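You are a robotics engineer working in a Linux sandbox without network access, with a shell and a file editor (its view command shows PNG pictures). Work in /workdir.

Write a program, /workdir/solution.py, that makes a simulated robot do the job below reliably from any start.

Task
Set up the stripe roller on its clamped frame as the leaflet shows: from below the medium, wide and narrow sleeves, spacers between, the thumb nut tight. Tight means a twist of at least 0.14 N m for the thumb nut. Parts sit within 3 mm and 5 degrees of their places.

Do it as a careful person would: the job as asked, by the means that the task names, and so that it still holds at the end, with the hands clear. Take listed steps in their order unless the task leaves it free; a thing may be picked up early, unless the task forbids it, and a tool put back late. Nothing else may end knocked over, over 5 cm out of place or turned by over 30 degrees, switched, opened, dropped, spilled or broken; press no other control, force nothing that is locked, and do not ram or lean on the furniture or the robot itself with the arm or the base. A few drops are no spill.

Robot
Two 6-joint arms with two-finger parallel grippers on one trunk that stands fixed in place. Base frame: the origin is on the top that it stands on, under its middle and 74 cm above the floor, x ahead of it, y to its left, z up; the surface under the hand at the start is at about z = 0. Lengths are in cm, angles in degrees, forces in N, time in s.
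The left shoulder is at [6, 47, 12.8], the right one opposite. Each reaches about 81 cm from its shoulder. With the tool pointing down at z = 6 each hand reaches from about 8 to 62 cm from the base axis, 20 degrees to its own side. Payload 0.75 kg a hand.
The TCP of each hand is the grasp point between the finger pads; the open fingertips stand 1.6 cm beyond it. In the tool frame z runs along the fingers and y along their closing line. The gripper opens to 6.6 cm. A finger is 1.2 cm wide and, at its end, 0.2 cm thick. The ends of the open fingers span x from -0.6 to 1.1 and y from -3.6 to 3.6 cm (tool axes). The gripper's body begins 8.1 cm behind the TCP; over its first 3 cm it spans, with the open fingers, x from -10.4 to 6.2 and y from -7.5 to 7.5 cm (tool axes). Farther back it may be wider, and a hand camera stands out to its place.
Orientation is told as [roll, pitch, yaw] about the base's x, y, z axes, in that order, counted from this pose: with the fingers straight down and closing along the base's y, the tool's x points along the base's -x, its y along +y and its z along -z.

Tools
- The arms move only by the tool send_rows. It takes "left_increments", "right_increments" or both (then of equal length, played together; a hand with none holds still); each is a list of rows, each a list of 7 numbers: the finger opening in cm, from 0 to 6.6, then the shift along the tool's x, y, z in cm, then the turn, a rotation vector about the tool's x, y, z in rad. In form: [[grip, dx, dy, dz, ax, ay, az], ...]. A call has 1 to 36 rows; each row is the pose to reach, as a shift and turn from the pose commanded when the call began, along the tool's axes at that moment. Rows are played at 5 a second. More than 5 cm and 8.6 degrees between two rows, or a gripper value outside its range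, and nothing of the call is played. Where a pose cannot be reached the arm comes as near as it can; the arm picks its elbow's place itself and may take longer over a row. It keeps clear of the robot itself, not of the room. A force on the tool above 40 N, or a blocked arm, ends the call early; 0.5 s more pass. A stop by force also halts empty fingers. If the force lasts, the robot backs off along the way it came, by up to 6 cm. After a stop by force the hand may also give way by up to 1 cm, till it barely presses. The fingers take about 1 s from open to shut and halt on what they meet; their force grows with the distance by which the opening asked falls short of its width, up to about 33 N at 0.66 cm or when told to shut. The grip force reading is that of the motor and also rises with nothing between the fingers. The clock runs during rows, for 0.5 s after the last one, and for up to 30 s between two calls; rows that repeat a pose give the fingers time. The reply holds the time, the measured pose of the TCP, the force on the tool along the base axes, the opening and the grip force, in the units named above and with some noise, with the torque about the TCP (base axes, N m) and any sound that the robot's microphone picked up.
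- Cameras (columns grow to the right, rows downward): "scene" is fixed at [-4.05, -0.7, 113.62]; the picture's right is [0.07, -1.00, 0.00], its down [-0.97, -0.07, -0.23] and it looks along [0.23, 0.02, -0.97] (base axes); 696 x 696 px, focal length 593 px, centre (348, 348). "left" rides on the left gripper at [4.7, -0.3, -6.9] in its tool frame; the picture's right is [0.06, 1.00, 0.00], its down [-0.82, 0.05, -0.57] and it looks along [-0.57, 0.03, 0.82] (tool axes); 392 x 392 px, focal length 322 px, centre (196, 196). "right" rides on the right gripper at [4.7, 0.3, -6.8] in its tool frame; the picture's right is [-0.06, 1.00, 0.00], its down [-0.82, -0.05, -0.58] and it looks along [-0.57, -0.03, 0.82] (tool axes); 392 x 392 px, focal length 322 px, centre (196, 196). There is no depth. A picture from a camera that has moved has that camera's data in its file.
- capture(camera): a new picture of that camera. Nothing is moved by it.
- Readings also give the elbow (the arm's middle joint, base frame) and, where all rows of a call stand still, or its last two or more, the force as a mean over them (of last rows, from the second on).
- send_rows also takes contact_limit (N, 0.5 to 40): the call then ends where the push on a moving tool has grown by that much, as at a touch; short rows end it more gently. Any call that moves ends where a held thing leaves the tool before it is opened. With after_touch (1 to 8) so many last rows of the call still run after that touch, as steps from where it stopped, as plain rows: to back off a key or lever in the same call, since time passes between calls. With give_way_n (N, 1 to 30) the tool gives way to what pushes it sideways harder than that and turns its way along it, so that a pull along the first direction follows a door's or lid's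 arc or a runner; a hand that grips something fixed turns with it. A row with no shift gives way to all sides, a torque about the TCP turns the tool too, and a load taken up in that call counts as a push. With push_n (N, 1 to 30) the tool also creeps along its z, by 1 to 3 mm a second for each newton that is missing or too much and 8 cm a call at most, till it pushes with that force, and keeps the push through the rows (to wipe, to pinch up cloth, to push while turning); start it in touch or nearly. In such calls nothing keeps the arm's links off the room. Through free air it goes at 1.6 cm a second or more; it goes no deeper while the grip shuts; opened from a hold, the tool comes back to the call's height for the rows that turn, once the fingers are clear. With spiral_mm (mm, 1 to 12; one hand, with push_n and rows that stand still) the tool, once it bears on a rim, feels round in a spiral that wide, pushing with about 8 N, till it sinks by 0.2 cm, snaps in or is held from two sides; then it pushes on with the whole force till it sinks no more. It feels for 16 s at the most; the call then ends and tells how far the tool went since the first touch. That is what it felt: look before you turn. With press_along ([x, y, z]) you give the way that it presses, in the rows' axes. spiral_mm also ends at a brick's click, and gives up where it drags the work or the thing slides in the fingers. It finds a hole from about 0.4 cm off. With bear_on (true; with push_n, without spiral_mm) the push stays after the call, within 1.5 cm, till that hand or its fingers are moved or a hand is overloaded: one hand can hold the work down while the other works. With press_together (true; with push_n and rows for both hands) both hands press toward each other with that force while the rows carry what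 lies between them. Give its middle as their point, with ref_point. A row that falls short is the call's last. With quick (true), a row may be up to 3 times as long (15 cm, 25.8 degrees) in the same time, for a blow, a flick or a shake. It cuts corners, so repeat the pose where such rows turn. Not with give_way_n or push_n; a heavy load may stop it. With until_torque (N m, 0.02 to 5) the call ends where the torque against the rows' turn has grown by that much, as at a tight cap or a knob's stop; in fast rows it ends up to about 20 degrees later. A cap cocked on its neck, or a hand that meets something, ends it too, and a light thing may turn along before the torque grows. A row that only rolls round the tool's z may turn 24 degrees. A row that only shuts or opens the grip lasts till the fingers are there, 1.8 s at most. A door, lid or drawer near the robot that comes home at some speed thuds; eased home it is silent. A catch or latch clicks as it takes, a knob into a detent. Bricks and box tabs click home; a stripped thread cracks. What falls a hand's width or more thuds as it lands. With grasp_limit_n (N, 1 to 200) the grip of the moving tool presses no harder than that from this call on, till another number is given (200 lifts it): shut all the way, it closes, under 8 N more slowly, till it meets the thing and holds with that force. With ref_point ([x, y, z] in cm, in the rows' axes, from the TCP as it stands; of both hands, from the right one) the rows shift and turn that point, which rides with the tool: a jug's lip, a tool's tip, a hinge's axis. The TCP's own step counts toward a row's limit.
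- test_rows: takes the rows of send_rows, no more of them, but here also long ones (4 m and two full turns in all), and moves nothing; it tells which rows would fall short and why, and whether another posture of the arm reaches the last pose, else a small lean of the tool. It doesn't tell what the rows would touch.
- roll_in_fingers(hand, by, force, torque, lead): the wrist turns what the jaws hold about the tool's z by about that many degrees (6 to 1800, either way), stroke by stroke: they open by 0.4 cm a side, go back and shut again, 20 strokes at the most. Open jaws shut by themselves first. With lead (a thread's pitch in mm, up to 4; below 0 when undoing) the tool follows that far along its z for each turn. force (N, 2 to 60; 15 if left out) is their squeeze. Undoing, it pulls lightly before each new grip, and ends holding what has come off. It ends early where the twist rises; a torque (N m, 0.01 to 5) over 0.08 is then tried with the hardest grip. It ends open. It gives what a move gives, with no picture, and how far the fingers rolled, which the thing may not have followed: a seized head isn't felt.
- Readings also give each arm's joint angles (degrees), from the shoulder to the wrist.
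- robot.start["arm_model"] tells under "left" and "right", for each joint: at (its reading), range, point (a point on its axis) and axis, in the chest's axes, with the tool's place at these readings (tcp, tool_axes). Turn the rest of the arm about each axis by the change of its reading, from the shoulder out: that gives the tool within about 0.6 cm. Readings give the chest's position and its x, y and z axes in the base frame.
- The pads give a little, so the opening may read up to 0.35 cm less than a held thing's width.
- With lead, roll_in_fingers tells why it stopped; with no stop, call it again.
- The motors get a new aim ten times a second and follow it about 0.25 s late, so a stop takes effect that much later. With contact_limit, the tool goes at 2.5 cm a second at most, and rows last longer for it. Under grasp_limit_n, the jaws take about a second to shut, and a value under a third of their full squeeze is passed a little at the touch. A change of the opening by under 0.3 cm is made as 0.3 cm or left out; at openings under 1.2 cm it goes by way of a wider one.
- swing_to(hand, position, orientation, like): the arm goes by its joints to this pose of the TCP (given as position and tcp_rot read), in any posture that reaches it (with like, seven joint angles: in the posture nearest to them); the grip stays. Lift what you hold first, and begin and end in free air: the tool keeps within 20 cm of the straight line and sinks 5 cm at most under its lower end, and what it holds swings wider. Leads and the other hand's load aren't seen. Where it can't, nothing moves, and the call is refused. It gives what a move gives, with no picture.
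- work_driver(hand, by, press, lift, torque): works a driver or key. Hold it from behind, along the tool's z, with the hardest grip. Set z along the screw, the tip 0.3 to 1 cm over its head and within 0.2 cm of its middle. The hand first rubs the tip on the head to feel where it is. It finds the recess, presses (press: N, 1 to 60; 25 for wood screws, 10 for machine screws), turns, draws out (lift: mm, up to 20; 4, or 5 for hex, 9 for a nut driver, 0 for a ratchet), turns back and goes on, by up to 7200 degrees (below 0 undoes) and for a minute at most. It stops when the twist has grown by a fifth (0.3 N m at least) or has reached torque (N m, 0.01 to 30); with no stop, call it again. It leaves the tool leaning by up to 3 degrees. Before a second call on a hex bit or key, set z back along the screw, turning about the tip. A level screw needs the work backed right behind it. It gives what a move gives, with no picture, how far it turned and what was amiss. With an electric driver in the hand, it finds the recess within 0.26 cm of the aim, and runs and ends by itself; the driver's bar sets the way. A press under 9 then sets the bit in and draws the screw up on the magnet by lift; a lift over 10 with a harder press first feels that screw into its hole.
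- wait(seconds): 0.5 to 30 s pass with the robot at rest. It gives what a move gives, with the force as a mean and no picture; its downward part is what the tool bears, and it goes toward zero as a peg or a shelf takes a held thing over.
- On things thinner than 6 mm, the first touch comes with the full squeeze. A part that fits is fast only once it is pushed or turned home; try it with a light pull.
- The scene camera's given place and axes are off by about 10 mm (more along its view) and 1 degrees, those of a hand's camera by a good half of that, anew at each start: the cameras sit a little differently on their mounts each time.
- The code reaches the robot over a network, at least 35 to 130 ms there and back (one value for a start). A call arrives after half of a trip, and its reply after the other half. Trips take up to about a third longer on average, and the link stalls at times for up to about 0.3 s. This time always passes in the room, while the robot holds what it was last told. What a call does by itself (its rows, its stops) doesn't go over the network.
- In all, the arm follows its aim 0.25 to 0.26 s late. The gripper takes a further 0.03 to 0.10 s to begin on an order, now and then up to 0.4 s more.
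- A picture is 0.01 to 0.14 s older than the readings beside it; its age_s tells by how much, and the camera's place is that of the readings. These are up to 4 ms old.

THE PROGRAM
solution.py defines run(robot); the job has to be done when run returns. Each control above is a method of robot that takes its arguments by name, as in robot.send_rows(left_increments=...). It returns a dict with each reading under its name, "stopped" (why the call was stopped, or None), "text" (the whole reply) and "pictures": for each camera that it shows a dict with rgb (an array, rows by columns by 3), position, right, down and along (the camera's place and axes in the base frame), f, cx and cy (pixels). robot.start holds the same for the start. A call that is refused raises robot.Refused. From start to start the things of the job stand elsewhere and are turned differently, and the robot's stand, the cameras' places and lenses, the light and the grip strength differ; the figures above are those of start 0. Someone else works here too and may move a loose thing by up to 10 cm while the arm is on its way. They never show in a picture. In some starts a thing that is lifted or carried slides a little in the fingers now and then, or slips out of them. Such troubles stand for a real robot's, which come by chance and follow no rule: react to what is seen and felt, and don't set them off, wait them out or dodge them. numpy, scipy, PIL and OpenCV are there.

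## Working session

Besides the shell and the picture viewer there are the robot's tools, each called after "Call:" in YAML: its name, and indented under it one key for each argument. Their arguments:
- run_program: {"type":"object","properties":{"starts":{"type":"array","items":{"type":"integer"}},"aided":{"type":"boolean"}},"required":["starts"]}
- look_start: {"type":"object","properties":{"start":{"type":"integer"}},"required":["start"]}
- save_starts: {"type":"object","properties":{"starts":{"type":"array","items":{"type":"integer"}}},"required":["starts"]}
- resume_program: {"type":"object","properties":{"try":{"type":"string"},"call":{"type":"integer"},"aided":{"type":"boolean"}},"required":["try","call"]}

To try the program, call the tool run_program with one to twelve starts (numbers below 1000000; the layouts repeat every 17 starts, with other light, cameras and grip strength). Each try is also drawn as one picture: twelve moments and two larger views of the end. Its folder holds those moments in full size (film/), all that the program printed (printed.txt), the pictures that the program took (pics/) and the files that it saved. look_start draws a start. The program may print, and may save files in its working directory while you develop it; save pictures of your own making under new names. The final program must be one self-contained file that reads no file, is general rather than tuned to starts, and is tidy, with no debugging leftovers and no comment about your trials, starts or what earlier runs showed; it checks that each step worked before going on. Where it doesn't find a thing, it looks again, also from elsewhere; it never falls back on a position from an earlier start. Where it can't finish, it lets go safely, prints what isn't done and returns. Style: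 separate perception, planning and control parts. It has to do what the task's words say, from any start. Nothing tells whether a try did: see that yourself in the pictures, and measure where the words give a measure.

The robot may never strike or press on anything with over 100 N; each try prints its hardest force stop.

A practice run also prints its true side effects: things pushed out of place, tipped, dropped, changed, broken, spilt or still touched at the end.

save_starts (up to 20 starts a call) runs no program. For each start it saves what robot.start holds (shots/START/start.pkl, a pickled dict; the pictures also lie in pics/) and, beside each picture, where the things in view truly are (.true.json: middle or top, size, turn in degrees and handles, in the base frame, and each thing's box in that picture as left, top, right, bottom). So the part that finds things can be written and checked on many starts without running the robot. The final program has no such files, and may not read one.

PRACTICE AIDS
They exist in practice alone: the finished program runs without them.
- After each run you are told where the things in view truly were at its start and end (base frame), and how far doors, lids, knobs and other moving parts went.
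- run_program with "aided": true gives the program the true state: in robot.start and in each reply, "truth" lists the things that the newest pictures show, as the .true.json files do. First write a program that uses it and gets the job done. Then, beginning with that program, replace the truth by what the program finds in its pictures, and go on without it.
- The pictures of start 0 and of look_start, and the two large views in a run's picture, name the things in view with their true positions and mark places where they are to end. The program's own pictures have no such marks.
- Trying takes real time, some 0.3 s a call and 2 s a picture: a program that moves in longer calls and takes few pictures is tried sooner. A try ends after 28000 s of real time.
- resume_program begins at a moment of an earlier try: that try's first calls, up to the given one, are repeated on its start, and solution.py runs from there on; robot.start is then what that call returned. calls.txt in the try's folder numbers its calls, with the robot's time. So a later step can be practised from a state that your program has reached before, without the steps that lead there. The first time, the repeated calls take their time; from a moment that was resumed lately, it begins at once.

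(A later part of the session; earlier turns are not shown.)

```bash
cd /workdir/dev; cat src/10_geometry* src/20_things*
```

```text
"""Set up the stripe roller on its clamped frame.

The scene camera finds the parts. One hand picks each of them, guided by its own
camera, and threads it on while the other hand's camera watches from the side.
Lengths are in cm and angles in radians, unless a name says otherwise.
"""
from contextlib import suppress
from dataclasses import dataclass, field, replace
from functools import cached_property, lru_cache
from itertools import product

import cv2
import numpy as np
from scipy.optimize import linear_sum_assignment
from scipy.spatial.transform import Rotation

# ======================================================================== geometry

UP = np.array([0.0, 0.0, 1.0])
DEG = np.pi / 180
FINGERS_DOWN = np.diag([-1.0, 1.0, -1.0])


def unit(v):
    return v / np.maximum(np.linalg.norm(v, axis=-1, keepdims=True), 1e-12)


def turn(rotvec):
    return Rotation.from_rotvec(rotvec).as_matrix()


def turn_vector(matrix):
    return Rotation.from_matrix(matrix).as_rotvec()


def turn_onto(a, b):
    """The smallest rotation that takes direction a to direction b."""
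    normal = np.cross(a, b)
    return turn(unit(normal) * np.arctan2(np.linalg.norm(normal), a @ b))


def angle_between(a, b):
    return float(np.arctan2(np.linalg.norm(np.cross(a, b)), a @ b))


def about_y(angle):
    return np.array([[np.cos(angle), 0, np.sin(angle)], [0, 1, 0], [-np.sin(angle), 0, np.cos(angle)]])


def about_z(angle):
    return np.array([[np.cos(angle), -np.sin(angle), 0], [np.sin(angle), np.cos(angle), 0], [0, 0, 1]])


def heading(azimuth):
    return np.array([np.cos(azimuth), np.sin(azimuth), 0.0])


def tool_axes(azimuth, tilt):
    """Fingers leaning from straight down towards the azimuth, closing level."""
    return about_z(azimuth) @ about_y(-tilt) @ FINGERS_DOWN


def box_corners(low, high):
    return np.array(list(product(*zip(low, high))), float)


class Pose:
    """A rigid placement: origin p and axes R (columns)."""

    def __init__(self, p=(0, 0, 0), R=None):
        self.p = np.array(p, float)
        self.R = np.eye(3) if R is None else R

    @property
    def axis(self):
        return self.R[:, 2]

    def __matmul__(self, other):
        return Pose(self.place(other.p), self.R @ other.R)

    def inverse(self):
        return Pose(-self.p @ self.R, self.R.T)

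    def place(self, points):
        return np.asarray(points, float) @ self.R.T + self.p

    def local(self, points):
        return (np.asarray(points, float) - self.p) @ self.R

    def shifted(self, shift):
        return Pose(self.p + shift, self.R)

    def turned(self, rotation, centre):
        return Pose(centre + rotation @ (self.p - centre), rotation @ self.R)

    def towards(self, other, share):
        spin = turn(share * turn_vector(other.R @ self.R.T))
        return Pose(self.p + share * (other.p - self.p), spin @ self.R)


def is_upright(pose):
    return pose.axis[2] == 1


def stands(pose):
    """Whether a pose is exactly one of standing on the table."""
    return is_upright(pose) and pose.p[2] == 0


def upright(pose, height=0.0):
    """The pose set upright by a turn about the point at some height on its axis."""
    return pose.turned(turn_onto(pose.axis, UP), pose.place(height * UP))


# ======================================================================== the things

def chamfered(*corners):
    """Section of a turned body from (radius, height, chamfer) corners, anticlockwise."""
    points = np.array(corners, float)
    section = []
    for i, (r, h, cut) in enumerate(points):
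        here = np.array([r, h])
        ends = (points[i - 1, :2], points[(i + 1) % len(points), :2])
        section += [here + cut * unit(end - here) for end in ends] if cut else [here]
    return np.array(section)


def ring(bore, radius, height, inner_cut, outer_cut):
    return chamfered((bore, 0, inner_cut), (radius, 0, outer_cut),
                     (radius, height, outer_cut), (bore, height, inner_cut))


@dataclass(frozen=True, eq=False)
class Part:
    """A turned part. Its origin is the middle of the face that is lowest on the roller."""
    name: str
    colour: str
    section: np.ndarray
    seat: float            # height of its origin on the finished roller
    entry: float           # height at which it meets what it has to fit
    grip_width: float
    grip_height: float     # height of the fingertips' middle over its origin

    @property
    def radius(self):
        return self.section[:, 0].max()

    @property
    def height(self):
        return self.section[:, 1].max()

    @property
    def is_reversible(self):
        """Whether it is the same either way up."""
        return self.section[:, 0].min() > 1

    @property
    def opening(self):
        return min(OPEN, self.grip_width + 2.2)

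    @property
    def release(self):
        return min(OPEN, self.grip_width + 1.2)


WASHER_TOP, ROD_TIP, ROD_RADIUS = 4.27, 18.9, 0.3
FLANGE, BOSS, TUBE_LENGTH = 0.9, 1.2, 12.0
TUBE_FOOT = WASHER_TOP + FLANGE
TUBE_TOP = TUBE_FOOT + TUBE_LENGTH

CAP_SECTION = chamfered((0.34, 0, 0.13), (2.45, 0, 0.1), (2.45, FLANGE, 0.1), (1.15, FLANGE, 0),
                        (1.15, FLANGE + BOSS, 0.2), (0.34, FLANGE + BOSS, 0.13))
UPPER_CAP_SECTION = (CAP_SECTION * [1, -1] + [0, FLANGE + BOSS])[::-1]


def sleeve(name, height, seat):
    return Part(name, "yellow", ring(1.55, 2.75, height, 0.14, 0.17), seat, TUBE_TOP, 5.5,
                max(0.7, height / 2 - 0.6))


def spacer(name, colour, height, seat):
    return Part(name, colour, ring(1.55, 2.05, height, 0.14, 0.08), seat, TUBE_TOP, 4.1,
                max(0.7, height / 2 - 0.4))


GREY_CAP = Part("grey end cap", "grey", CAP_SECTION, WASHER_TOP, ROD_TIP, 2.3, 1.55)
TUBE = Part("core tube", "white", ring(1.18, 1.5, TUBE_LENGTH, 0.11, 0.08),
            TUBE_FOOT, TUBE_FOOT + BOSS, 3.0, 8.6)
MEDIUM = sleeve("medium sleeve", 2.5, TUBE_FOOT)
BLUE = spacer("blue spacer", "blue", 2.4, MEDIUM.seat + MEDIUM.height)
WIDE = sleeve("wide sleeve", 4.2, BLUE.seat + BLUE.height)
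GREEN = spacer("green spacer", "green", 1.4, WIDE.seat + WIDE.height)
NARROW = sleeve("narrow sleeve", 1.4, GREEN.seat + GREEN.height)
ORANGE_CAP = Part("orange end cap", "orange", UPPER_CAP_SECTION, TUBE_TOP - BOSS, ROD_TIP, 4.9, 1.5)
NUT = Part("thumb nut", "black", chamfered((0, 0, 0), (1.365, 0, 0), (1.325, 1.3, 0), (0, 1.3, 0)),
           TUBE_TOP + FLANGE, ROD_TIP, 2.7, 0.5)
LEAFLET_ORDER = (GREY_CAP, TUBE, MEDIUM, BLUE, WIDE, GREEN, NARROW, ORANGE_CAP, NUT)

# The frame: origin on the table under the rod, handle along -y. Boxes are (low, high).
ROD_SECTION = chamfered((0, WASHER_TOP, 0), (ROD_RADIUS, WASHER_TOP, 0),
                        (ROD_RADIUS, ROD_TIP, 0.07), (0, ROD_TIP, 0))
WASHER_SECTION = ring(0, 0.9, 0.15, 0, 0) + [0, WASHER_TOP - 0.15]
BOARD = ((-4.5, -22.0, 0.0), (4.5, 4.0, 1.6))
POST = ((-3.0, -18.0, 1.6), (3.0, -14.5, 13.3))
HANDLE = ((-1.4, -21.4, 9.75), (1.4, -8.8, 12.55))
WIRES = (((-0.3, -5.3, 2.0), (0.3, -4.7, 11.45)), ((-0.3, -9.0, 10.85), (0.3, -4.7, 11.45)),
         ((-0.3, -5.0, 2.0), (0.3, 0.3, 2.9)))

# The leaflet is a tent: origin at the middle of its front foot, x towards its back.
LEAFLET_HALF_WIDTH, LEAFLET_DEPTH, LEAFLET_RIDGE = 21.0, 19.3, (14.5, 26.5)

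# The robot: cylinders are (radius, low, high). The arms keep within ROOM in x and y.
TRUNK_FOOT, LINK_RADIUS = (5.2, 0, 3), 4.0
ARM_FOOT = ((10.8, 0, 2), (9.6, 2, 13), (7.5, 13, 18))
FOOT_KEEP_OUT = ((10.8, 0, 13), (9.5, 13, 18))
ROOM = np.array([[-30.0, -62.5], [63.0, 75.0]])

# The hand, in tool axes.
OPEN = 6.6
FINGERTIP = np.array([0.34, 0.0, 1.6])
HAND_BOXES = (((-2.5, -7.5, -11.3), (3.5, 7.5, -8.1)),        # rail
              ((3.5, -1.2, -11.3), (6.2, 1.2, -7.5)),         # camera
              ((-10.4, -2.3, -14.5), (-3.0, 2.3, -10.0)),     # block on the far side
              ((-2.8, -2.8, -23.0), (2.8, 2.8, -11.3)))       # wrist


def finger_slice(side, width, back):
    """Near-inner, far-inner, far-outer and near-outer corner of a finger, `back` behind its tip."""
    near, far = 0.84 + 0.19 * back, -0.16 - 0.367 * back
    inner = width / 2 + 0.1 * back
    outer = width / 2 + 0.134 + min(0.47 * back, 2.0 + 0.04 * back)
    return np.array([[x, side * y, FINGERTIP[2] - back]
                     for x, y in ((near, inner), (far, inner), (far, outer), (near, outer))])
```

```bash
cd /workdir/dev; cat src/30_vision*
```

```text
# ======================================================================== perception: pictures

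# hue, hue tolerance (degrees) and least saturation after white balance
HUES = {"yellow": (57, 17, 0.4), "orange": (25, 9, 0.62), "blue": (220, 20, 0.3),
        "green": (133, 30, 0.25), "red": (2, 9, 0.45), "wood": (33, 8, 0.33)}


def ramp(x, low, high):
    return np.clip((x - low) / (high - low), 0, 1)


def lookup(image, uv):
    """Bilinear samples of an image at points of any leading shape; zero outside it."""
    flat = uv.reshape(len(uv), -1, 2).astype(np.float32)
    return cv2.remap(image, flat, None, cv2.INTER_LINEAR).reshape(uv.shape[:-1] + image.shape[2:])


def edge_directions(channels):
    """Edge direction as a doubled angle, of length near 1 on a clear edge."""
    gx = cv2.Sobel(channels, cv2.CV_32F, 1, 0) / 8
    gy = cv2.Sobel(channels, cv2.CV_32F, 0, 1) / 8
    xx, xy, yy = (gx * gx).sum(2), (gx * gy).sum(2), (gy * gy).sum(2)
    return np.dstack([xx - yy, 2 * xy]) / (xx + yy + 0.04)[..., None]


def camera_pose(picture):
    left, _, right = np.linalg.svd(np.column_stack([picture[k] for k in ("right", "down", "along")]))
    return Pose(picture["position"], left @ right)


class View:
    """A picture, its camera's pose, and the pixels that something in front makes useless."""

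    def __init__(self, picture, pose=None):
        self.rgb = np.asarray(picture["rgb"], np.float32)
        self.pose = pose or camera_pose(picture)
        self.f = picture["f"]
        self.centre = np.array([picture["cx"], picture["cy"]]) - 0.5
        self.clear = np.zeros(self.rgb.shape[:2], np.float32)
        self.clear[3:-3, 3:-3] = 1
        self._colours = {}

    def project(self, points):
        q = self.pose.local(points)
        return self.f * q[..., :2] / np.maximum(q[..., 2:], 0.5) + self.centre

    def on_level(self, uv, height):
        """Where the rays through pixels meet a level plane."""
        uv = np.asarray(uv, float)
        rays = np.concatenate([(uv - self.centre) / self.f, np.ones_like(uv[..., :1])], -1) @ self.pose.R.T
        return self.pose.p + rays * (height - self.pose.p[2]) / np.minimum(rays[..., 2:], -1e-3)

    def without(self, hulls, margin=2):
        """The same view with the outlines of some convex bodies (corner lists) masked."""
        other = object.__new__(View)
        other.__dict__.update(self.__dict__, clear=self.clear.copy())
        for corners in hulls:
            corners = corners[self.pose.local(corners)[:, 2] > 0.5]
            if len(corners) > 2:
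                outline = cv2.convexHull(np.round(self.project(corners)).astype(np.int32))
                cv2.fillConvexPoly(other.clear, outline, 0)
                cv2.polylines(other.clear, [outline], True, 0, 2 * margin + 1)
        return other

    @cached_property
    def channels(self):
        """Brightness and two colour differences, on a scale with even noise."""
        r, g, b = np.moveaxis(np.sqrt(self.rgb + 8), 2, 0)
        return cv2.GaussianBlur(np.dstack([(r + g + b) / 3, 0.8 * (r - g), 0.8 * b - 0.4 * (r + g)]),
                                (0, 0), 0.7)

    @cached_property
    def edges(self):
        return edge_directions(self.channels)

    @cached_property
    def hsv(self):
        """Hue, saturation and value, with the commonest dull colour as grey of value 1."""
        smooth = cv2.GaussianBlur(self.rgb, (0, 0), 0.9) + 2
        value = smooth.max(2)
        dull = (smooth.min(2) > 0.68 * value) & (value > 50) & (value < 235)
        if dull.sum() < 100:
            dull[:] = True
        cast = np.median(smooth[dull] / smooth[dull].mean(1, keepdims=True), 0)
        return cv2.cvtColor((smooth / cast / np.median(value[dull])).astype(np.float32), cv2.COLOR_RGB2HSV)

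    def colour(self, name):
        """How well each pixel suits a colour, from 0 to 1."""
        if name not in self._colours:
            hue, saturation, value = np.moveaxis(self.hsv, 2, 0)
            dull = 1 - ramp(saturation, 0.25, 0.4)
            if name in HUES:
                middle, tolerance, least = HUES[name]
                off = np.abs((hue - middle + 180) % 360 - 180)
                suits = (1 - ramp(off, tolerance - 3, tolerance + 3)) * ramp(saturation, least - 0.1, least + 0.05)
            elif name == "black":
                suits = (1 - ramp(value, 0.55, 1.0)) * (1 - ramp(saturation, 0.4, 0.55))
            elif name == "white":
                suits = dull * ramp(value, 0.45, 1.3)
            elif name == "print":
                busy = cv2.GaussianBlur(np.linalg.norm(self.edges, axis=2), (0, 0), 4)
                suits = ramp(busy, 0.15, 0.4) * cv2.GaussianBlur(dull * ramp(value, 0.9, 1.3), (0, 0), 3)
            else:
                suits = dull * ramp(value, 0.15, 0.4)
            self._colours[name] = suits.astype(np.float32)
        return self._colours[name]


# ======================================================================== perception: shapes

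class Shape:
    """Turned bodies on one axis, boxes, and loose straight edges, in their own frame."""

    def __init__(self, bodies=(), boxes=(), lines=(), patches=()):
        self.bodies = bodies      # (section, colour or None)
        self.boxes = boxes        # only hide things
        self.lines = lines        # (start, end)
        self.patches = patches    # (points, colour)

    def hides(self, eye, points):
        """Which points the shape hides from the eye."""
        ray = points - eye
        ray = np.where(np.abs(ray) < 1e-9, 1e-9, ray)
        reach = 1 - 0.06 / np.linalg.norm(ray, axis=1)
        hidden = np.zeros(len(points), bool)
        for low, high in self.boxes:
            t = (np.array([low, high])[:, None] - eye) / ray
            enter, leave = t.min(0).max(1), t.max(0).min(1)
            hidden |= (enter < np.minimum(leave, reach - 0.01)) & (leave > 0)
        if not self.bodies:
            return hidden
        faces = np.vstack([np.hstack([s, np.roll(s, -1, 0)]) for s, _ in self.bodies])
        flat = np.abs(faces[:, 1] - faces[:, 3]) < 1e-6
        a, b, c, rise = (ray[:, :2] ** 2).sum(1), ray[:, :2] @ eye[:2], eye[:2] @ eye[:2], ray[:, 2]
        r0, h0, r1, _ = faces[flat].T[..., None]
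        t = (h0 - eye[2]) / rise
        r = np.sqrt(np.maximum(a * t * t + 2 * b * t + c, 0))
        hidden |= ((t > 0) & (t < reach) & ((r - r0) * (r - r1) < 0)).any(0)
        r0, h0, r1, h1 = faces[~flat].T[..., None]
        slope = (r1 - r0) / (h1 - h0)
        at_eye = r0 + slope * (eye[2] - h0)
        a, b, c = a - (slope * rise) ** 2 + 1e-9, b - at_eye * slope * rise, c - at_eye ** 2
        root = np.sqrt(np.maximum(b * b - a * c, 0))
        for t in ((-b - root) / a, (-b + root) / a):
            h = eye[2] + t * rise
            hidden |= ((root > 0) & (t > 0) & (t < reach) & ((h - h0) * (h - h1) < 0)).any(0)
        return hidden

    def outline(self, eye, f):
        """Visible edge points about 3 px apart: rows of place, direction and weight."""
        rows = []

        def add_line(start, end):
            seen = f * angle_between(start - eye, end - eye)
            count = int(np.clip(seen / 3, 1, 80))
            share = (np.arange(count)[:, None] + 0.5) / count
            rows.append(np.hstack([start + share * (end - start), np.tile([*unit(end - start), 1], (count, 1))]))

        for start, end in self.lines:
            add_line(np.array(start, float), np.array(end, float))
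        facing, away = np.arctan2(eye[1], eye[0]), np.hypot(eye[0], eye[1])
        for section, _ in self.bodies:
            step = np.roll(section, -1, 0) - section
            normal = unit(np.column_stack([step[:, 1], -step[:, 0]]))
            for i, (r, h) in enumerate(section):
                if r <= 0:
                    continue
                count = int(np.clip(2 * r * f / np.hypot(away, eye[2] - h), 12, 120))
                angle = np.arange(count) * 2 * np.pi / count
                to_eye = np.column_stack([away * np.cos(angle) - r, np.full(count, eye[2] - h)])
                before, after = to_eye @ normal[i - 1] > 0, to_eye @ normal[i] > 0
                at_wall = min(abs(normal[i - 1, 1]), abs(normal[i, 1])) < 0.1
                weight = np.where(before != after, 1.0, 0.4 * (before & at_wall))
                cos, sin, zero = np.cos(angle + facing), np.sin(angle + facing), np.zeros(count)
                rows.append(np.column_stack([r * cos, r * sin, zero + h, -sin, cos, zero, weight])[weight > 0])
                if normal[i, 0] > 0.99 and away > r:
                    for side in (-1, 1):
                        foot = r * heading(facing + side * np.arccos(r / away)) + h * UP
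                        add_line(foot, foot + step[i, 1] * UP)
        rows = np.vstack(rows)
        return rows[~self.hides(eye, rows[:, :3])]

    def surface(self, eye):
        """Visible points on the faces, by colour."""
        found = list(self.patches)
        around = np.array([heading(a) for a in np.arange(16) * np.pi / 8])
        for section, colour in self.bodies:
            spots = [a + (b - a) * (k + 0.5) / n for a, b in zip(section, np.roll(section, -1, 0))
                     for n in [int(np.linalg.norm(b - a) / 1.5 + 0.85)] for k in range(n)]
            if colour:
                found.append((np.vstack([r * around + h * UP for r, h in spots if r > 0]), colour))
        return [(points[~self.hides(eye, points)], colour) for points, colour in found]


def loop(corners):
    return list(zip(corners, np.roll(corners, -1, 0)))


def top_of(box):
    return box_corners(*box)[[1, 3, 7, 5]]


def spread(corners, count=5):
    """Points inside a parallelogram."""
    shares = (np.arange(count) + 0.5) / count
    return np.array([corners[0] + u * (corners[1] - corners[0]) + v * (corners[3] - corners[0])
                     for u, v in product(shares, shares)])


def part_shape(part):
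    return Shape([(part.section, part.colour)])


def roller_shape(fitted):
    """The frame with the parts that are on its rod."""
    bodies = [(ROD_SECTION, None), (WASHER_SECTION, None)]
    bodies += [(part.section + [0, part.seat], part.colour) for part in fitted]
    handle = np.array([[0, y, HANDLE[1][2] + 0.02] for y in (-10.5, -11.5, -12.5, -13.5, -19.0, -20.0)])
    return Shape(bodies, (POST, HANDLE), loop(top_of(BOARD)) + loop(top_of(POST)),
                 [(spread(top_of(BOARD)), "wood"), (spread(top_of(POST), 3), "wood"), (handle, "red")])


def stack_shape(fitted):
    """The parts on the rod without it: until the upper cap is on they may lean a little."""
    return Shape([(part.section + [0, part.seat], part.colour) for part in fitted])


def leaflet_page():
    (back, high), half = LEAFLET_RIDGE, LEAFLET_HALF_WIDTH
    return np.array([[0, -half, 0], [0, half, 0], [back, half, high], [back, -half, high]], float)


def fingers_shape(width):
    """The edges of both fingers that their own camera sees."""
    lines = []
    for side in (-1, 1):
        tip, near, far = (finger_slice(side, width, back) for back in (0, 2.3, 5.5))
        lines += [(tip[0], tip[1]), (tip[1], far[1]), (tip[3], near[3]), (tip[0], near[0])]
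    return Shape(lines=lines)


def finger_hulls(tool, width):
    return [tool.place(np.vstack([finger_slice(side, width, back) for back in (0, 2, 4.5, 6, 7.5)]))
            for side in (-1, 1)]


# ======================================================================== perception: fitting

@dataclass
class Guess:
    """Where a shape may be: spreads of shift and turn along its own axes, about a pivot."""
    pose: Pose
    shift: tuple
    tilt: float
    spin: float = 0.0
    pivot: tuple = (0, 0, 0)

    @property
    def spreads(self):
        return np.maximum([*np.broadcast_to(self.shift, 3), self.tilt, self.tilt, self.spin], 1e-5)

    def moved(self, x):
        rotation, pivot = turn(x[3:]), np.array(self.pivot, float)
        return self.pose @ Pose(x[:3] + pivot - rotation @ pivot, rotation)


@dataclass
class Fit:
    pose: Pose
    covariance: np.ndarray   # of the pivot's shift and of the turn, in base axes
    pivot: np.ndarray
    support: float           # share of the visible outline that lies on an edge
    colour: float            # how well the faces have their colour
    seen: float              # share of the outline that is in view
    score: float

    def covariance_at(self, point):
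        """Covariance of the shift at another point of the shape, and of the turn."""
        carry = np.eye(6)
        carry[:3, 3:] = np.cross(point - self.pivot, np.eye(3))
        return carry @ self.covariance @ carry.T


def traced(view, shape, pose, pivot, screens):
    """The outline in the picture: own points, weights, pixels, normals, and how a move shifts them."""
    rows = shape.outline(pose.local(view.pose.p), view.f)
    points = pose.place(rows[:, :3])
    keep = view.pose.local(points)[:, 2] > 1
    for other, where in screens:
        keep &= ~other.hides(where.local(view.pose.p), where.local(points))
    rows, points = rows[keep], points[keep]
    uv = view.project(points)
    along = unit(view.project(points + 0.01 * rows[:, 3:6] @ pose.R.T) - uv)
    normal = np.column_stack([-along[:, 1], along[:, 0]])
    depth = view.pose.local(points)[:, 2:]
    pull = np.hstack([normal * view.f, -((uv - view.centre) * normal).sum(1, keepdims=True)]) / depth
    pull = pull @ view.pose.R.T @ pose.R
    return rows[:, :3], rows[:, 6], uv, normal, np.hstack([pull, np.cross(rows[:, :3] - pivot, pull)])


def nearest_edges(view, uv, normal, span):
    """Offset along each normal to the most fitting edge, and that edge's strength."""
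    offsets = np.arange(-span - 1, span + 1.25, 0.5)
    across = np.column_stack([normal[:, 1], -normal[:, 0]])
    centres = uv[:, None] + offsets[:, None] * normal[:, None]
    limit = np.array(view.clear.shape[::-1]) - 1
    values = sum(lookup(view.channels, np.clip(centres + k * across[:, None], 0, limit)) for k in (-1, 0, 1)) / 3
    slope = np.linalg.norm(values[:, 2:] - values[:, :-2], axis=2)
    before, here, after, offsets = slope[:, :-2], slope[:, 1:-1], slope[:, 2:], offsets[2:-2]
    peaks = here * (here >= before) * (here > after)
    best = np.arange(len(uv)), (np.sqrt(peaks) * np.exp(-0.5 * (offsets / span) ** 2)).argmax(1)
    bend = np.minimum(before[best] - 2 * here[best] + after[best], -1e-6)
    return offsets[best[1]] + 0.5 * np.clip(0.5 * (before[best] - after[best]) / bend, -1, 1), peaks[best]


def candidates(view, shape, guess, screens, count, budget):
    """Best moves from a grid over the guess's spread, and the grid's step in pixels."""
    points, weight, uv, normal, jacobian = traced(view, shape, guess.pose, guess.pivot, screens)
    near = np.flatnonzero((np.abs(uv - view.centre) < view.centre + 30).all(1))
    if len(near) < 8:
        return [], 0
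    near = near[np.linspace(0, len(near) - 1, min(len(near), 150)).astype(int)]
    points, weight, normal = points[near], weight[near], normal[near]
    scaled = jacobian[near] * guess.spreads
    power, modes = np.linalg.eigh(scaled.T @ scaled / len(near))
    sizes, step = np.sqrt(np.maximum(power, 1e-9)), 1.5
    while np.prod(2 * np.floor(2.6 * sizes / step) + 1) > budget:
        step *= 1.1
    axes = [np.arange(-n, n + 1) * step / size for size in sizes for n in [int(2.6 * size / step)]]
    grid = np.stack(np.meshgrid(*axes), -1).reshape(-1, 6)
    grid = grid[(grid ** 2).sum(1) < 9]
    moves = grid @ modes.T * guess.spreads
    edges = cv2.GaussianBlur(view.edges * view.clear[..., None], (0, 0), 0.6 * step)
    wanted = np.column_stack([normal[:, 0] ** 2 - normal[:, 1] ** 2, 2 * normal[:, 0] * normal[:, 1]])
    wanted *= weight[:, None] / weight.sum() * max(1.0, 0.5 * step)
    faces = [face for face in shape.surface(guess.pose.local(view.pose.p)) if len(face[0])]
    to_camera, pivot = view.pose.inverse() @ guess.pose, np.array(guess.pivot, float)
    scores = -0.004 * (grid ** 2).sum(1)
    for start in range(0, len(grid), 4000):
        chunk = slice(start, start + 4000)
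        spins = (to_camera.R @ turn(moves[chunk, 3:])).astype(np.float32)
        origins = to_camera.place(moves[chunk, :3] + pivot).astype(np.float32)

        def pixels(own):
            q = (own - pivot).astype(np.float32) @ spins.transpose(0, 2, 1) + origins[:, None]
            return q[..., :2] / np.maximum(q[..., 2:], 0.5) * np.float32(view.f) + view.centre.astype(np.float32)

        scores[chunk] += lookup(edges, pixels(points)).reshape(len(spins), -1) @ wanted.ravel()
        for own, colour in faces:
            suits = lookup(view.colour(colour) * view.clear, pixels(own[::len(own) // 30 + 1]))
            scores[chunk] += 0.4 * suits.mean(1) / len(faces)
    best = []
    for _ in range(count):
        k = scores.argmax()
        if np.isfinite(scores[k]):
            best.append(moves[k])
            scores[np.linalg.norm((grid - grid[k]) * sizes, axis=1) < 1.8 * step] = -np.inf
    return best, step


def refine(view, shape, guess, x, span, screens):
    """Pull the outline onto the picture's edges, starting from move x."""
    prior = np.diag(guess.spreads ** -2.0)
    spans = [s for s in (12, 9, 7, 5, 4, 3, 2.5) if s <= span] + [2, 2, 1.5, 1.5]
    for span in spans:
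        pose = guess.moved(x)
        _, weight, uv, normal, jacobian = traced(view, shape, pose, guess.pivot, screens)
        clear = lookup(view.clear, uv) > 0.99 if len(uv) else np.zeros(0, bool)
        if clear.sum() < 8:
            return None
        seen = weight[clear].sum() / weight.sum()
        weight, jacobian = weight[clear], jacobian[clear]
        offset, strength = nearest_edges(view, uv[clear], normal[clear], span)
        sure = ramp(strength, 0.06, 0.25)
        trust = weight * sure * min(1.0, 60 / weight.sum()) / 0.35 ** 2
        change = np.zeros(6)
        for _ in range(5):
            miss = offset - jacobian @ change
            robust = trust / (1 + (miss / (0.28 * span)) ** 2)
            information = jacobian.T @ (jacobian * robust[:, None]) + prior
            change += np.linalg.solve(information, jacobian.T @ (robust * miss) - prior @ (x + change))
        x = x + change
    pose = guess.moved(x)
    support = float(weight @ (sure * np.exp(-(miss / 1.0) ** 2)) / weight.sum())
    suits = []
    for own, colour in shape.surface(pose.local(view.pose.p)):
        uv = view.project(pose.place(own))
        if len(uv):
            suits += list(lookup(view.colour(colour), uv)[lookup(view.clear, uv) > 0.99])
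    colour = float(np.mean(suits)) if suits else 0.5
    to_base = np.kron(np.eye(2), pose.R)
    score = (support + 0.4 * colour) * min(1.0, seen / 0.5) ** 0.25 - 0.004 * x @ prior @ x
    return Fit(pose, to_base @ np.linalg.inv(information) @ to_base.T, pose.place(guess.pivot),
               support, colour, seen, score)


def fit_shape(view, shape, guess, screens=(), count=4, budget=40000):
    """The best fit of a shape near a guess, or None. Screens are (shape, pose) in front of it."""
    moves, step = candidates(view, shape, guess, screens, count, budget)
    fits = [refine(view, shape, guess, x, 1.5 * step + 1, screens) for x in moves]
    return max(filter(None, fits), key=lambda fit: fit.score, default=None)
```

```bash
cd /workdir/dev; cat src/40_survey* src/60_arm*
```

```text
# ======================================================================== perception: the table

TABLE = ((-10.0, -56.0), (68.0, 56.0))


class TableMap:
    """A view redrawn from straight above, on level planes over the table."""

    def __init__(self, view, step):
        self.view, self.step = view, step
        x, y = (np.arange(low, high, step) for low, high in zip(*TABLE))
        self.points = np.dstack([*np.meshgrid(x, y, indexing="ij"), np.zeros((len(x), len(y)))])
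        self._pixels = {}

    def level(self, image, height):
        if height not in self._pixels:
            self._pixels[height] = self.view.project(self.points + height * UP)
        return lookup(image, self._pixels[height])

    def offsets(self, reach):
        steps = np.arange(-int(reach / self.step), int(reach / self.step) + 1) * self.step
        return np.dstack([*np.meshgrid(steps, steps, indexing="ij"), np.zeros((len(steps),) * 2)])

    def share(self, colour, height, region):
        """How much of a region round each place has the colour."""
        suits = self.level(self.view.colour(colour) * self.view.clear, height)
        return cv2.filter2D(suits, -1, np.float32(region / region.sum()))

    def circle(self, radius, height):
        """How much of a circle round each place lies on edges."""
        edges = edge_directions(self.level(self.view.channels, height))
        edges *= self.level(self.view.clear, height)[..., None]
        x, y, _ = np.moveaxis(self.offsets(radius + 0.5), 2, 0)
        band, angle = np.exp(-((np.hypot(x, y) - radius) / self.step) ** 2), 2 * np.arctan2(x, y)
        return sum(cv2.filter2D(edges[..., k], -1, np.float32(band * wave(angle) / band.sum()))
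                   for k, wave in enumerate((np.cos, np.sin)))

    def peaks(self, score, count, apart):
        places = []
        for _ in range(count):
            places.append(self.points.reshape(-1, 3)[score.argmax()])
            score = np.where(np.linalg.norm(self.points - places[-1], axis=2) < apart, -9, score)
        return places


def likely_places(table, part, count):
    """Places on the table where the upper faces of an upright part may show."""
    distance = np.linalg.norm(table.offsets(part.radius + 1), axis=2)
    rims, faces = [], []
    for (outer, height), (inner, other) in zip(part.section, np.roll(part.section, -1, 0)):
        if abs(height - other) < 1e-6 and outer > inner:
            rims += [table.circle(r, height) for r in (outer + 0.1, inner - 0.1) if r > 0.5]
            faces.append(table.share(part.colour, height, (distance <= outer) & (distance >= inner)))
    score = np.mean(rims, 0) + np.mean(faces, 0) * (0.3 if part.colour == "grey" else 0.7)
    if part.colour == "black":
        score -= 0.7 * table.share("black", 0.0, abs(distance - part.radius - 0.8) < 0.2)
    return table.peaks(score, count, 2.5)


def cylinder_hull(pose, radius, low, high):
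    rim = radius * np.array([heading(a) for a in np.arange(12) * np.pi / 6])
    return pose.place(np.vstack([rim + low * UP, rim + high * UP]))


def part_hull(part, pose):
    return cylinder_hull(pose, part.radius, 0, part.height)


def is_good(fit, part):
    """Whether a fit shows the part. The grey cap has the table's colour and only faint edges."""
    least_support, least_colour = {"grey": (0.4, 0.6), "white": (0.55, 0.15), "black": (0.5, 0.45)}.get(
        part.colour, (0.4, 0.4))
    return bool(fit) and fit.support > least_support and fit.colour > least_colour


def is_clear(fit):
    """Whether a fit from close by, where sheen and shade change the colours, shows its shape."""
    return bool(fit) and fit.support > (0.45 if fit.colour > 0.1 else 0.7)


def fit_standing(view, part, place, spread=0.4):
    fit = fit_shape(view, part_shape(part), Guess(Pose(place), (spread, spread, 0.2), 1 * DEG), count=2, budget=1500)
    return fit if is_good(fit, part) else None


def find_parts(view, parts):
    """Fits of those of the parts that stand upright in the view."""
    found = {}
    for colour in ("yellow", "orange", "blue", "green", "white", "black", "grey"):
        alike = [part for part in parts if part.colour == colour]
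        if not alike:
            continue
        table = TableMap(view, 0.2)
        places = likely_places(table, alike[0], 4)
        tops = [place + alike[0].height * UP for place in places]
        fits = [[fit_standing(view, part, view.on_level(view.project(top), part.height) * [1, 1, 0]) for top in tops]
                for part in alike]
        scores = [[fit.score if fit else 0 for fit in row] for row in fits]
        for i, k in zip(*linear_sum_assignment(scores, maximize=True)):
            if fits[i][k]:
                found[alike[i]] = fits[i][k]
                view = view.without([part_hull(alike[i], fits[i][k].pose)], 1)
    return found


def resting(part, place, axis):
    """The pose of a part with its axis along a direction, its middle over a place and its lowest point as high."""
    radii, heights = (part.section - [0, part.height / 2]).T
    rise = (radii * np.hypot(*axis[:2]) - heights * axis[2]).max()
    return Pose(place + rise * UP - part.height / 2 * axis, turn_onto(UP, axis))


def brought_to_rest(part, pose, eye, frame):
    """A part's pose moved along the line of sight till the part lies on the table, or on the frame's board."""
    middle = pose.place(part.height / 2 * UP)
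    sight, rise = middle - eye, resting(part, 0 * UP, pose.axis).place(part.height / 2 * UP)[2]
    on_table, on_board = (sight * (level + rise - middle[2]) / sight[2] for level in (0, BOARD[1][2]))
    downhill = unit(pose.axis * [1, 1, 0]) * (part.radius * abs(pose.axis[2]) - part.height / 2) * np.sign(pose.axis[2])
    lowest = middle + on_board + (downhill if 0.1 < abs(pose.axis[2]) < 0.98 else 0)
    low, high = np.array(BOARD)[:, :2]
    is_on_board = ((low < frame.local(lowest)[:2]) & (frame.local(lowest)[:2] < high)).all()
    return pose.shifted(on_board if is_on_board else on_table)


def find_stray(view, part, frame):
    """The best fit of a part that may rest any way up, or None."""
    table, middle = TableMap(view, 0.3), part.height / 2 * UP
    offsets = table.offsets(part.height / 2 + part.radius + 2)

    def blob(axis):
        along, across, _ = np.abs(np.moveaxis(offsets @ about_z(np.arctan2(axis[1], axis[0])), 2, 0))
        length = part.height / 2 * np.hypot(*axis[:2]) + part.radius * abs(axis[2])
        outside = np.maximum(along - length, across - part.radius)
        level = resting(part, 0 * UP, axis).place(middle)[2]
        inner, outer = (table.share(part.colour, level, region) for region in (outside < 0, abs(outside - 1.3) < 0.4))
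        return table.peaks(inner - outer, 1, 0)[0]

    def fit_at(place, axis, tilt):
        pose = brought_to_rest(part, resting(part, place, axis), view.pose.p, frame)
        return fit_shape(view, part_shape(part), Guess(pose, 0.5, tilt, pivot=middle), count=2, budget=4000)

    leans = {90: 24} if part is TUBE else {25: 6, 50: 10, 90: 16, 135: 10, 179.9: 1}
    axes = [about_z(2 * np.pi * k / n) @ about_y(lean * DEG) @ UP for lean, n in leans.items() for k in range(n)]
    rings = likely_places(table, part, 3)
    standing = [fit_at(place, UP, 2.5 * DEG) for place in rings]
    fallen = [fit_at(rings[0] if part.colour == "grey" else blob(axis), axis, 6 * DEG)
              for axis in axes if not part.is_reversible or axis @ [0, 0.01, 1] > -1e-9]
    rated = [(fit.score + bonus, fit) for fits, bonus in ((standing, 0.04), (fallen, 0)) for fit in fits
             if is_good(fit, part) and fit.seen > 0.6]
    fit = max(rated, key=lambda pair: pair[0], default=(0, None))[1]
    return fit and replace(fit, pose=brought_to_rest(part, fit.pose, view.pose.p, frame))


def find_on_rod(view, part, roller, pose):
    """The best fit of a part anywhere on the rod of a roller at a pose, or None."""
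    guesses = [Guess(pose @ Pose((part.seat + 0.4) * UP), (0.1, 0.1, 0.33), 1 * DEG)]
    guesses += [Guess(pose @ Pose(height * UP), 0.4, 6 * DEG) for height in np.arange(part.entry + 0.3, part.seat, -1.8)]
    fits = [fit_shape(view, part_shape(part), guess, [(roller, pose)], budget=10000) for guess in guesses]
    fit = max(filter(None, fits), key=lambda fit: fit.score + 0.05 * (fit is fits[0]), default=None)
    return fit if is_clear(fit) and fit.support > 0.55 and fit.seen > 0.5 else None


def find_frame(view):
    """Pose of the frame, or None."""
    table, best = TableMap(view, 0.5), (-1, None)
    offsets = table.offsets(26)
    for yaw in np.arange(0, 360, 6) * DEG:
        own = offsets @ about_z(yaw)

        def over(box, rim=0.0):
            return ((own[..., :2] > np.array(box[0][:2]) - rim) & (own[..., :2] < np.array(box[1][:2]) + rim)).all(2)

        score = (table.share("wood", BOARD[1][2], over(BOARD)) + 0.7 * table.share("red", HANDLE[1][2] - 1, over(HANDLE))
                 - table.share("wood", BOARD[1][2], over(BOARD, 2.5) & ~over(BOARD, 0.5)))
        best = max(best, (score.max(), Pose(table.peaks(score, 1, 0)[0], about_z(yaw))), key=lambda pair: pair[0])
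    guess = Guess(best[1], (0.8, 1.0, 0.2), 0.5 * DEG, 3 * DEG, (0, -9, 0))
    fit = fit_shape(view, roller_shape([]), guess)
    return upright(fit.pose) if fit and fit.support > 0.4 and fit.colour > 0.4 else None


def find_leaflet(view):
    """Pose of the leaflet, whose page faces the robot, or None."""
    page, best = leaflet_page(), (0.2, None)
    inside = spread(page, 7)
    outside = np.array([a + (b - a) * s for a, b in loop(page + 2 * unit(page - page.mean(0)) * [1.6, 1, 1.6])
                        for s in np.arange(8) / 8])
    places = TableMap(view, 1.5).points.reshape(-1, 1, 3)
    printed = view.colour("print") * view.clear
    for yaw in np.arange(-40, 41, 5) * DEG:
        def share(points):
            uv = view.project(places + points @ about_z(yaw).T)
            return lookup(printed, uv).sum(1) / np.maximum(lookup(view.clear, uv).sum(1), 0.7 * len(points))

        score = share(inside) - share(outside)
        best = max(best, (score.max(), Pose(places[score.argmax(), 0], about_z(yaw))), key=lambda pair: pair[0])
    shape = Shape(lines=loop(page), patches=[(inside, "print")])
    fit = best[1] and fit_shape(view, shape, Guess(best[1], (1.2, 1.2, 0.3), 0.7 * DEG, 3 * DEG))
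    return fit.pose if fit else None


# ======================================================================== control: the arms

JOINT_ERRORS = np.array([0.3, 0.5, 0.5, 1.5, 1.2, 3.5]) * DEG    # how far the readings may be off
FRICTION = np.array([0.32, 0.62, 0.6, 0, 0, 0]) * DEG            # how far a moving joint trails its aim
MOST_SAG = np.array([0.8, 2.2, 2.4, 4.5, 2.0, 3.5]) * DEG        # and how far its load may draw it off
PRESSING = 9.0                                                   # N; more is not friction alone


class Link:
    """The line to the robot; it keeps the last readings."""

    def __init__(self, robot):
        self.robot, self.readings = robot, robot.start

    def call(self, name, **arguments):
        try:
            self.readings = getattr(self.robot, name)(**arguments)
        except self.robot.Refused as refusal:
            raise Trouble(f"the robot refused {name}: {refusal}") from refusal
        return self.readings

    def picture(self, camera):
        return self.robot.capture(camera=camera)["pictures"][camera]


class Arm:
    """One arm with its hand and camera.

    Poses are true ones, as far as the camera has shown how the joints' readings are off.
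    """

    def __init__(self, link, side):
        start = link.readings
        self.link, self.side = link, side
        self.linkage = Linkage(start["arm_model"][side], np.array(start["chest position"]))
        self.mount = self.read.inverse() @ camera_pose(start["pictures"][side])
        self.mount_support = 0.5
        self.aim, self.grip = self.read, OPEN
        self.sag = np.zeros(6)
        self.offsets, self.doubt = np.zeros(6), np.diag(JOINT_ERRORS ** 2)
        self.learned_at = self.linkage.angles(self.read)
        self.load = None      # (part, its pose in the tool's frame)
        self.frame = None     # the roller's frame as this arm's camera saw it last

    def reading(self, name):
        return np.array(self.link.readings[f"{self.side}_{name}"])

    @property
    def read(self):
        turned = Rotation.from_euler("xyz", self.reading("tcp_rot"), degrees=True).as_matrix()
        return Pose(self.reading("position"), turned @ FINGERS_DOWN)

    @property
    def tool(self):
        return self.linkage.pose(self.linkage.angles(self.read) + self.offsets)

    @property
    def width(self):
        return float(self.reading("grip_width"))

    @property
    def twist(self):
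        """The torque, in N m, against a clockwise turn of the wrist."""
        return float(-self.reading("ft_torque") @ self.read.axis)

    @property
    def spin_angle(self):
        return self.linkage.angles(self.aim)[5]

    @property
    def behind(self):
        return self.linkage.angles(self.aim) - self.linkage.angles(self.read)

    @property
    def trail(self):
        """The share of friction in how far each joint is behind its aim."""
        return np.clip(self.behind - self.sag, -FRICTION, FRICTION)

    @property
    def held(self):
        return self.tool @ self.load[1]

    @property
    def point(self):
        """The working point in the tool's frame: the foot of what it holds, or the fingertips."""
        return self.load[1].p if self.load else FINGERTIP

    @property
    def azimuth(self):
        x, y, _ = self.tool.R[:, 1]
        return np.arctan2(-x, y)

    def holding(self, place, azimuth):
        """The tool's pose that holds its part upright at a place."""
        held = self.held
        spin = about_z(azimuth - self.azimuth) @ turn_onto(held.axis, UP)
        return self.tool.turned(spin, held.p).shifted(place - held.p)

    # ---- moving

    def play(self, rows, aim, **options):
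        """Play rows that end at an aim. Tells why the hand did not get there, if it did not."""
        reply = self.link.call("send_rows", **{f"{self.side}_increments": rows}, **options)
        self.aim = self.read if reply["stopped"] else aim
        if not reply["stopped"] and "out of reach" in reply["text"]:
            self.aim = self.linkage.pose(self.linkage.angles(self.read) + self.sag + self.trail)
            if np.linalg.norm(self.aim.p - aim.p) > 1:
                return "the pose is out of reach"
        return reply["stopped"]

    def send(self, aims, **options):
        steps = [self.aim.inverse() @ aim for aim in aims]
        rows = [[float(v) for v in (self.grip, *step.p, *turn_vector(step.R))] for step in steps]
        return self.play(rows, aims[-1], **options)

    def follow(self, way, free=True):
        """Move along poses, leading each joint by its friction and its sag, which a move through free air shows."""
        for first in range(0, len(way), 34):
            angles, trail = self.linkage.angles(self.read), self.trail
            aims, last = [], angles
            for tool in way[first:first + 34]:
                goal = self.linkage.angles(tool) - self.offsets
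                trail = np.where(np.abs(goal - last) > 0.03 * DEG, np.sign(goal - last) * FRICTION, trail)
                aims.append(self.linkage.pose(goal + self.sag + trail))
                last = goal
            aims = [step for a, b in zip([self.aim] + aims, aims) for step in line(a, b, 4.5, 8 * DEG)]
            for part in range(0, len(aims), 36):
                stopped = self.send(aims[part:part + 36])
                if stopped:
                    return stopped
            if free and np.linalg.norm(self.reading("force")) < PRESSING:
                moved = np.abs(self.linkage.angles(self.read) - angles) > 1.5 * DEG
                self.sag = np.clip(self.behind - np.where(moved, trail, self.trail), -MOST_SAG, MOST_SAG)
        return None

    def move(self, way, free=True):
        stopped = self.follow(way, free)
        if stopped:
            raise Trouble(f"the {self.side} arm was stopped: {stopped}")

    def miss(self, goal):
        return self.tool.place(self.point) - goal.place(self.point)

    def settle(self, goal, sideways, vertical, tries=6):
        """Go straight to a pose and work off what is left at the working point, within two tolerances.

        Small misses are left to the wrist, whose joints do not stick. Gives the goal as the hand then stands.
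        """
        for count in range(tries):
            miss, lever = self.miss(goal), self.tool.R @ (self.point + self.linkage.hand * UP)
            shift = np.array([-miss[0], -miss[1], miss[:2] @ lever[:2] / min(lever[2], -5.0)])
            if np.linalg.norm(turn_vector(goal.R @ self.tool.R.T)) > (2 if count else 1) * DEG:
                self.move(line(self.tool, goal, 1.0))
            elif np.hypot(*miss[:2]) < sideways and abs(miss[2]) < vertical:
                break
            elif np.linalg.norm(shift) < 0.4 and abs(miss[2] + shift[2]) < vertical:
                wrist = self.aim.place(-self.linkage.hand * UP)
                self.send([self.aim.turned(turn_onto(unit(lever), unit(lever + shift)), wrist)])
            else:
                self.move(line(self.tool, self.tool.shifted(-miss), 1.0))
            if self.reading("force")[2] > PRESSING:
                break
        return self.tool.shifted(-self.miss(goal))

    def lower(self, top, depth, step):
        """Go straight down from a pose, step by step, and tell whether nothing was in the way."""
        count = int(np.ceil(depth / step))
        for k in range(count):
            goal = top.shifted(-(k + 1) / count * depth * UP)
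            self.move(line(self.tool, goal, 0.7), free=k == 0 and step < 0.35)
            if self.miss(goal)[2] > 0.45 + 0.1 * step:
                return False
        return True

    def relax(self):
        """Take back the lead on the big joints, so that they stay where they are."""
        self.send([self.linkage.pose(self.linkage.angles(self.aim) - np.where(FRICTION > 0, self.behind - self.sag, 0))])

    def spin(self, to, step=23 * DEG, **options):
        """Turn the last joint alone to an angle. Tells why it did not get there, if it did not."""
        by = to - self.spin_angle
        turns = np.linspace(0, by, int(abs(by) / step) + 2)[1:]
        rows = [[self.grip, 0.0, 0.0, 0.0, 0.0, 0.0, float(angle)] for angle in turns]
        return self.play(rows, self.aim @ Pose(R=about_z(by)), **options)

    def set_grip(self, opening, **options):
        self.grip = opening
        self.send([self.aim] * 2, **options)

    def grips(self, part):
        return self.grip == 0 and abs(self.width - part.grip_width + 0.1) < 0.45

    # ---- seeing

    def look(self):
        view = View(self.link.picture(self.side), self.tool @ self.mount)
        return view.without(finger_hulls(self.tool, self.width))

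    def find_mount(self):
        """Correct the camera's place on the hand by where it sees the fingers, and tell whether it does."""
        view = View(self.link.picture(self.side), self.tool @ self.mount)
        guess = Guess(self.tool, 0.7, 0.4 * DEG, 0.4 * DEG, self.mount.p)
        fit = fit_shape(view, fingers_shape(self.width), guess, count=30, budget=150000)
        if fit and fit.support > self.mount_support:
            self.mount, self.mount_support = fit.pose.inverse() @ view.pose, fit.support
        return self.mount_support > 0.83

    def learn(self, fit, height, facing=None):
        """Learn the joints' offsets from a thing that stands upright with its pivot at a known height.

        A pose for `facing` tells how it is turned. Gives the thing's pose as it then appears.
        """
        angles, before = self.linkage.angles(self.read), self.tool
        moved = min(1.0, np.linalg.norm(angles - self.learned_at) / (40 * DEG))
        self.doubt, self.learned_at = self.doubt + np.diag(moved * (0.15 * JOINT_ERRORS + 0.05 * DEG) ** 2), angles
        axes, points, _ = self.linkage.chain(angles + self.offsets)
        effect = np.vstack([np.cross(axes, fit.pivot - points)[:, 2], axes.T])
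        miss = np.array([height - fit.pivot[2], *turn_vector((facing or upright(fit.pose)).R @ fit.pose.R.T)])
        noise = 4 * fit.covariance[2:, 2:] + np.diag([0.3, 0.5 * DEG, 0.5 * DEG, 1.2 * DEG if facing else 9]) ** 2
        weight = np.linalg.inv(effect @ self.doubt @ effect.T + noise)
        if miss @ weight @ miss < 30:
            gain = self.doubt @ effect.T @ weight
            self.offsets = self.offsets + gain @ miss
            self.doubt = self.doubt - gain @ effect @ self.doubt
        return self.tool @ before.inverse() @ fit.pose

    @property
    def tilt_doubt(self):
        """How far the true upright may be from the one that this arm reckons with."""
        axes = self.linkage.chain(self.linkage.angles(self.read))[0][:, :2]
        return float(np.sqrt(np.linalg.eigvalsh(axes.T @ self.doubt @ axes).max() + (1.0 * DEG) ** 2))
```

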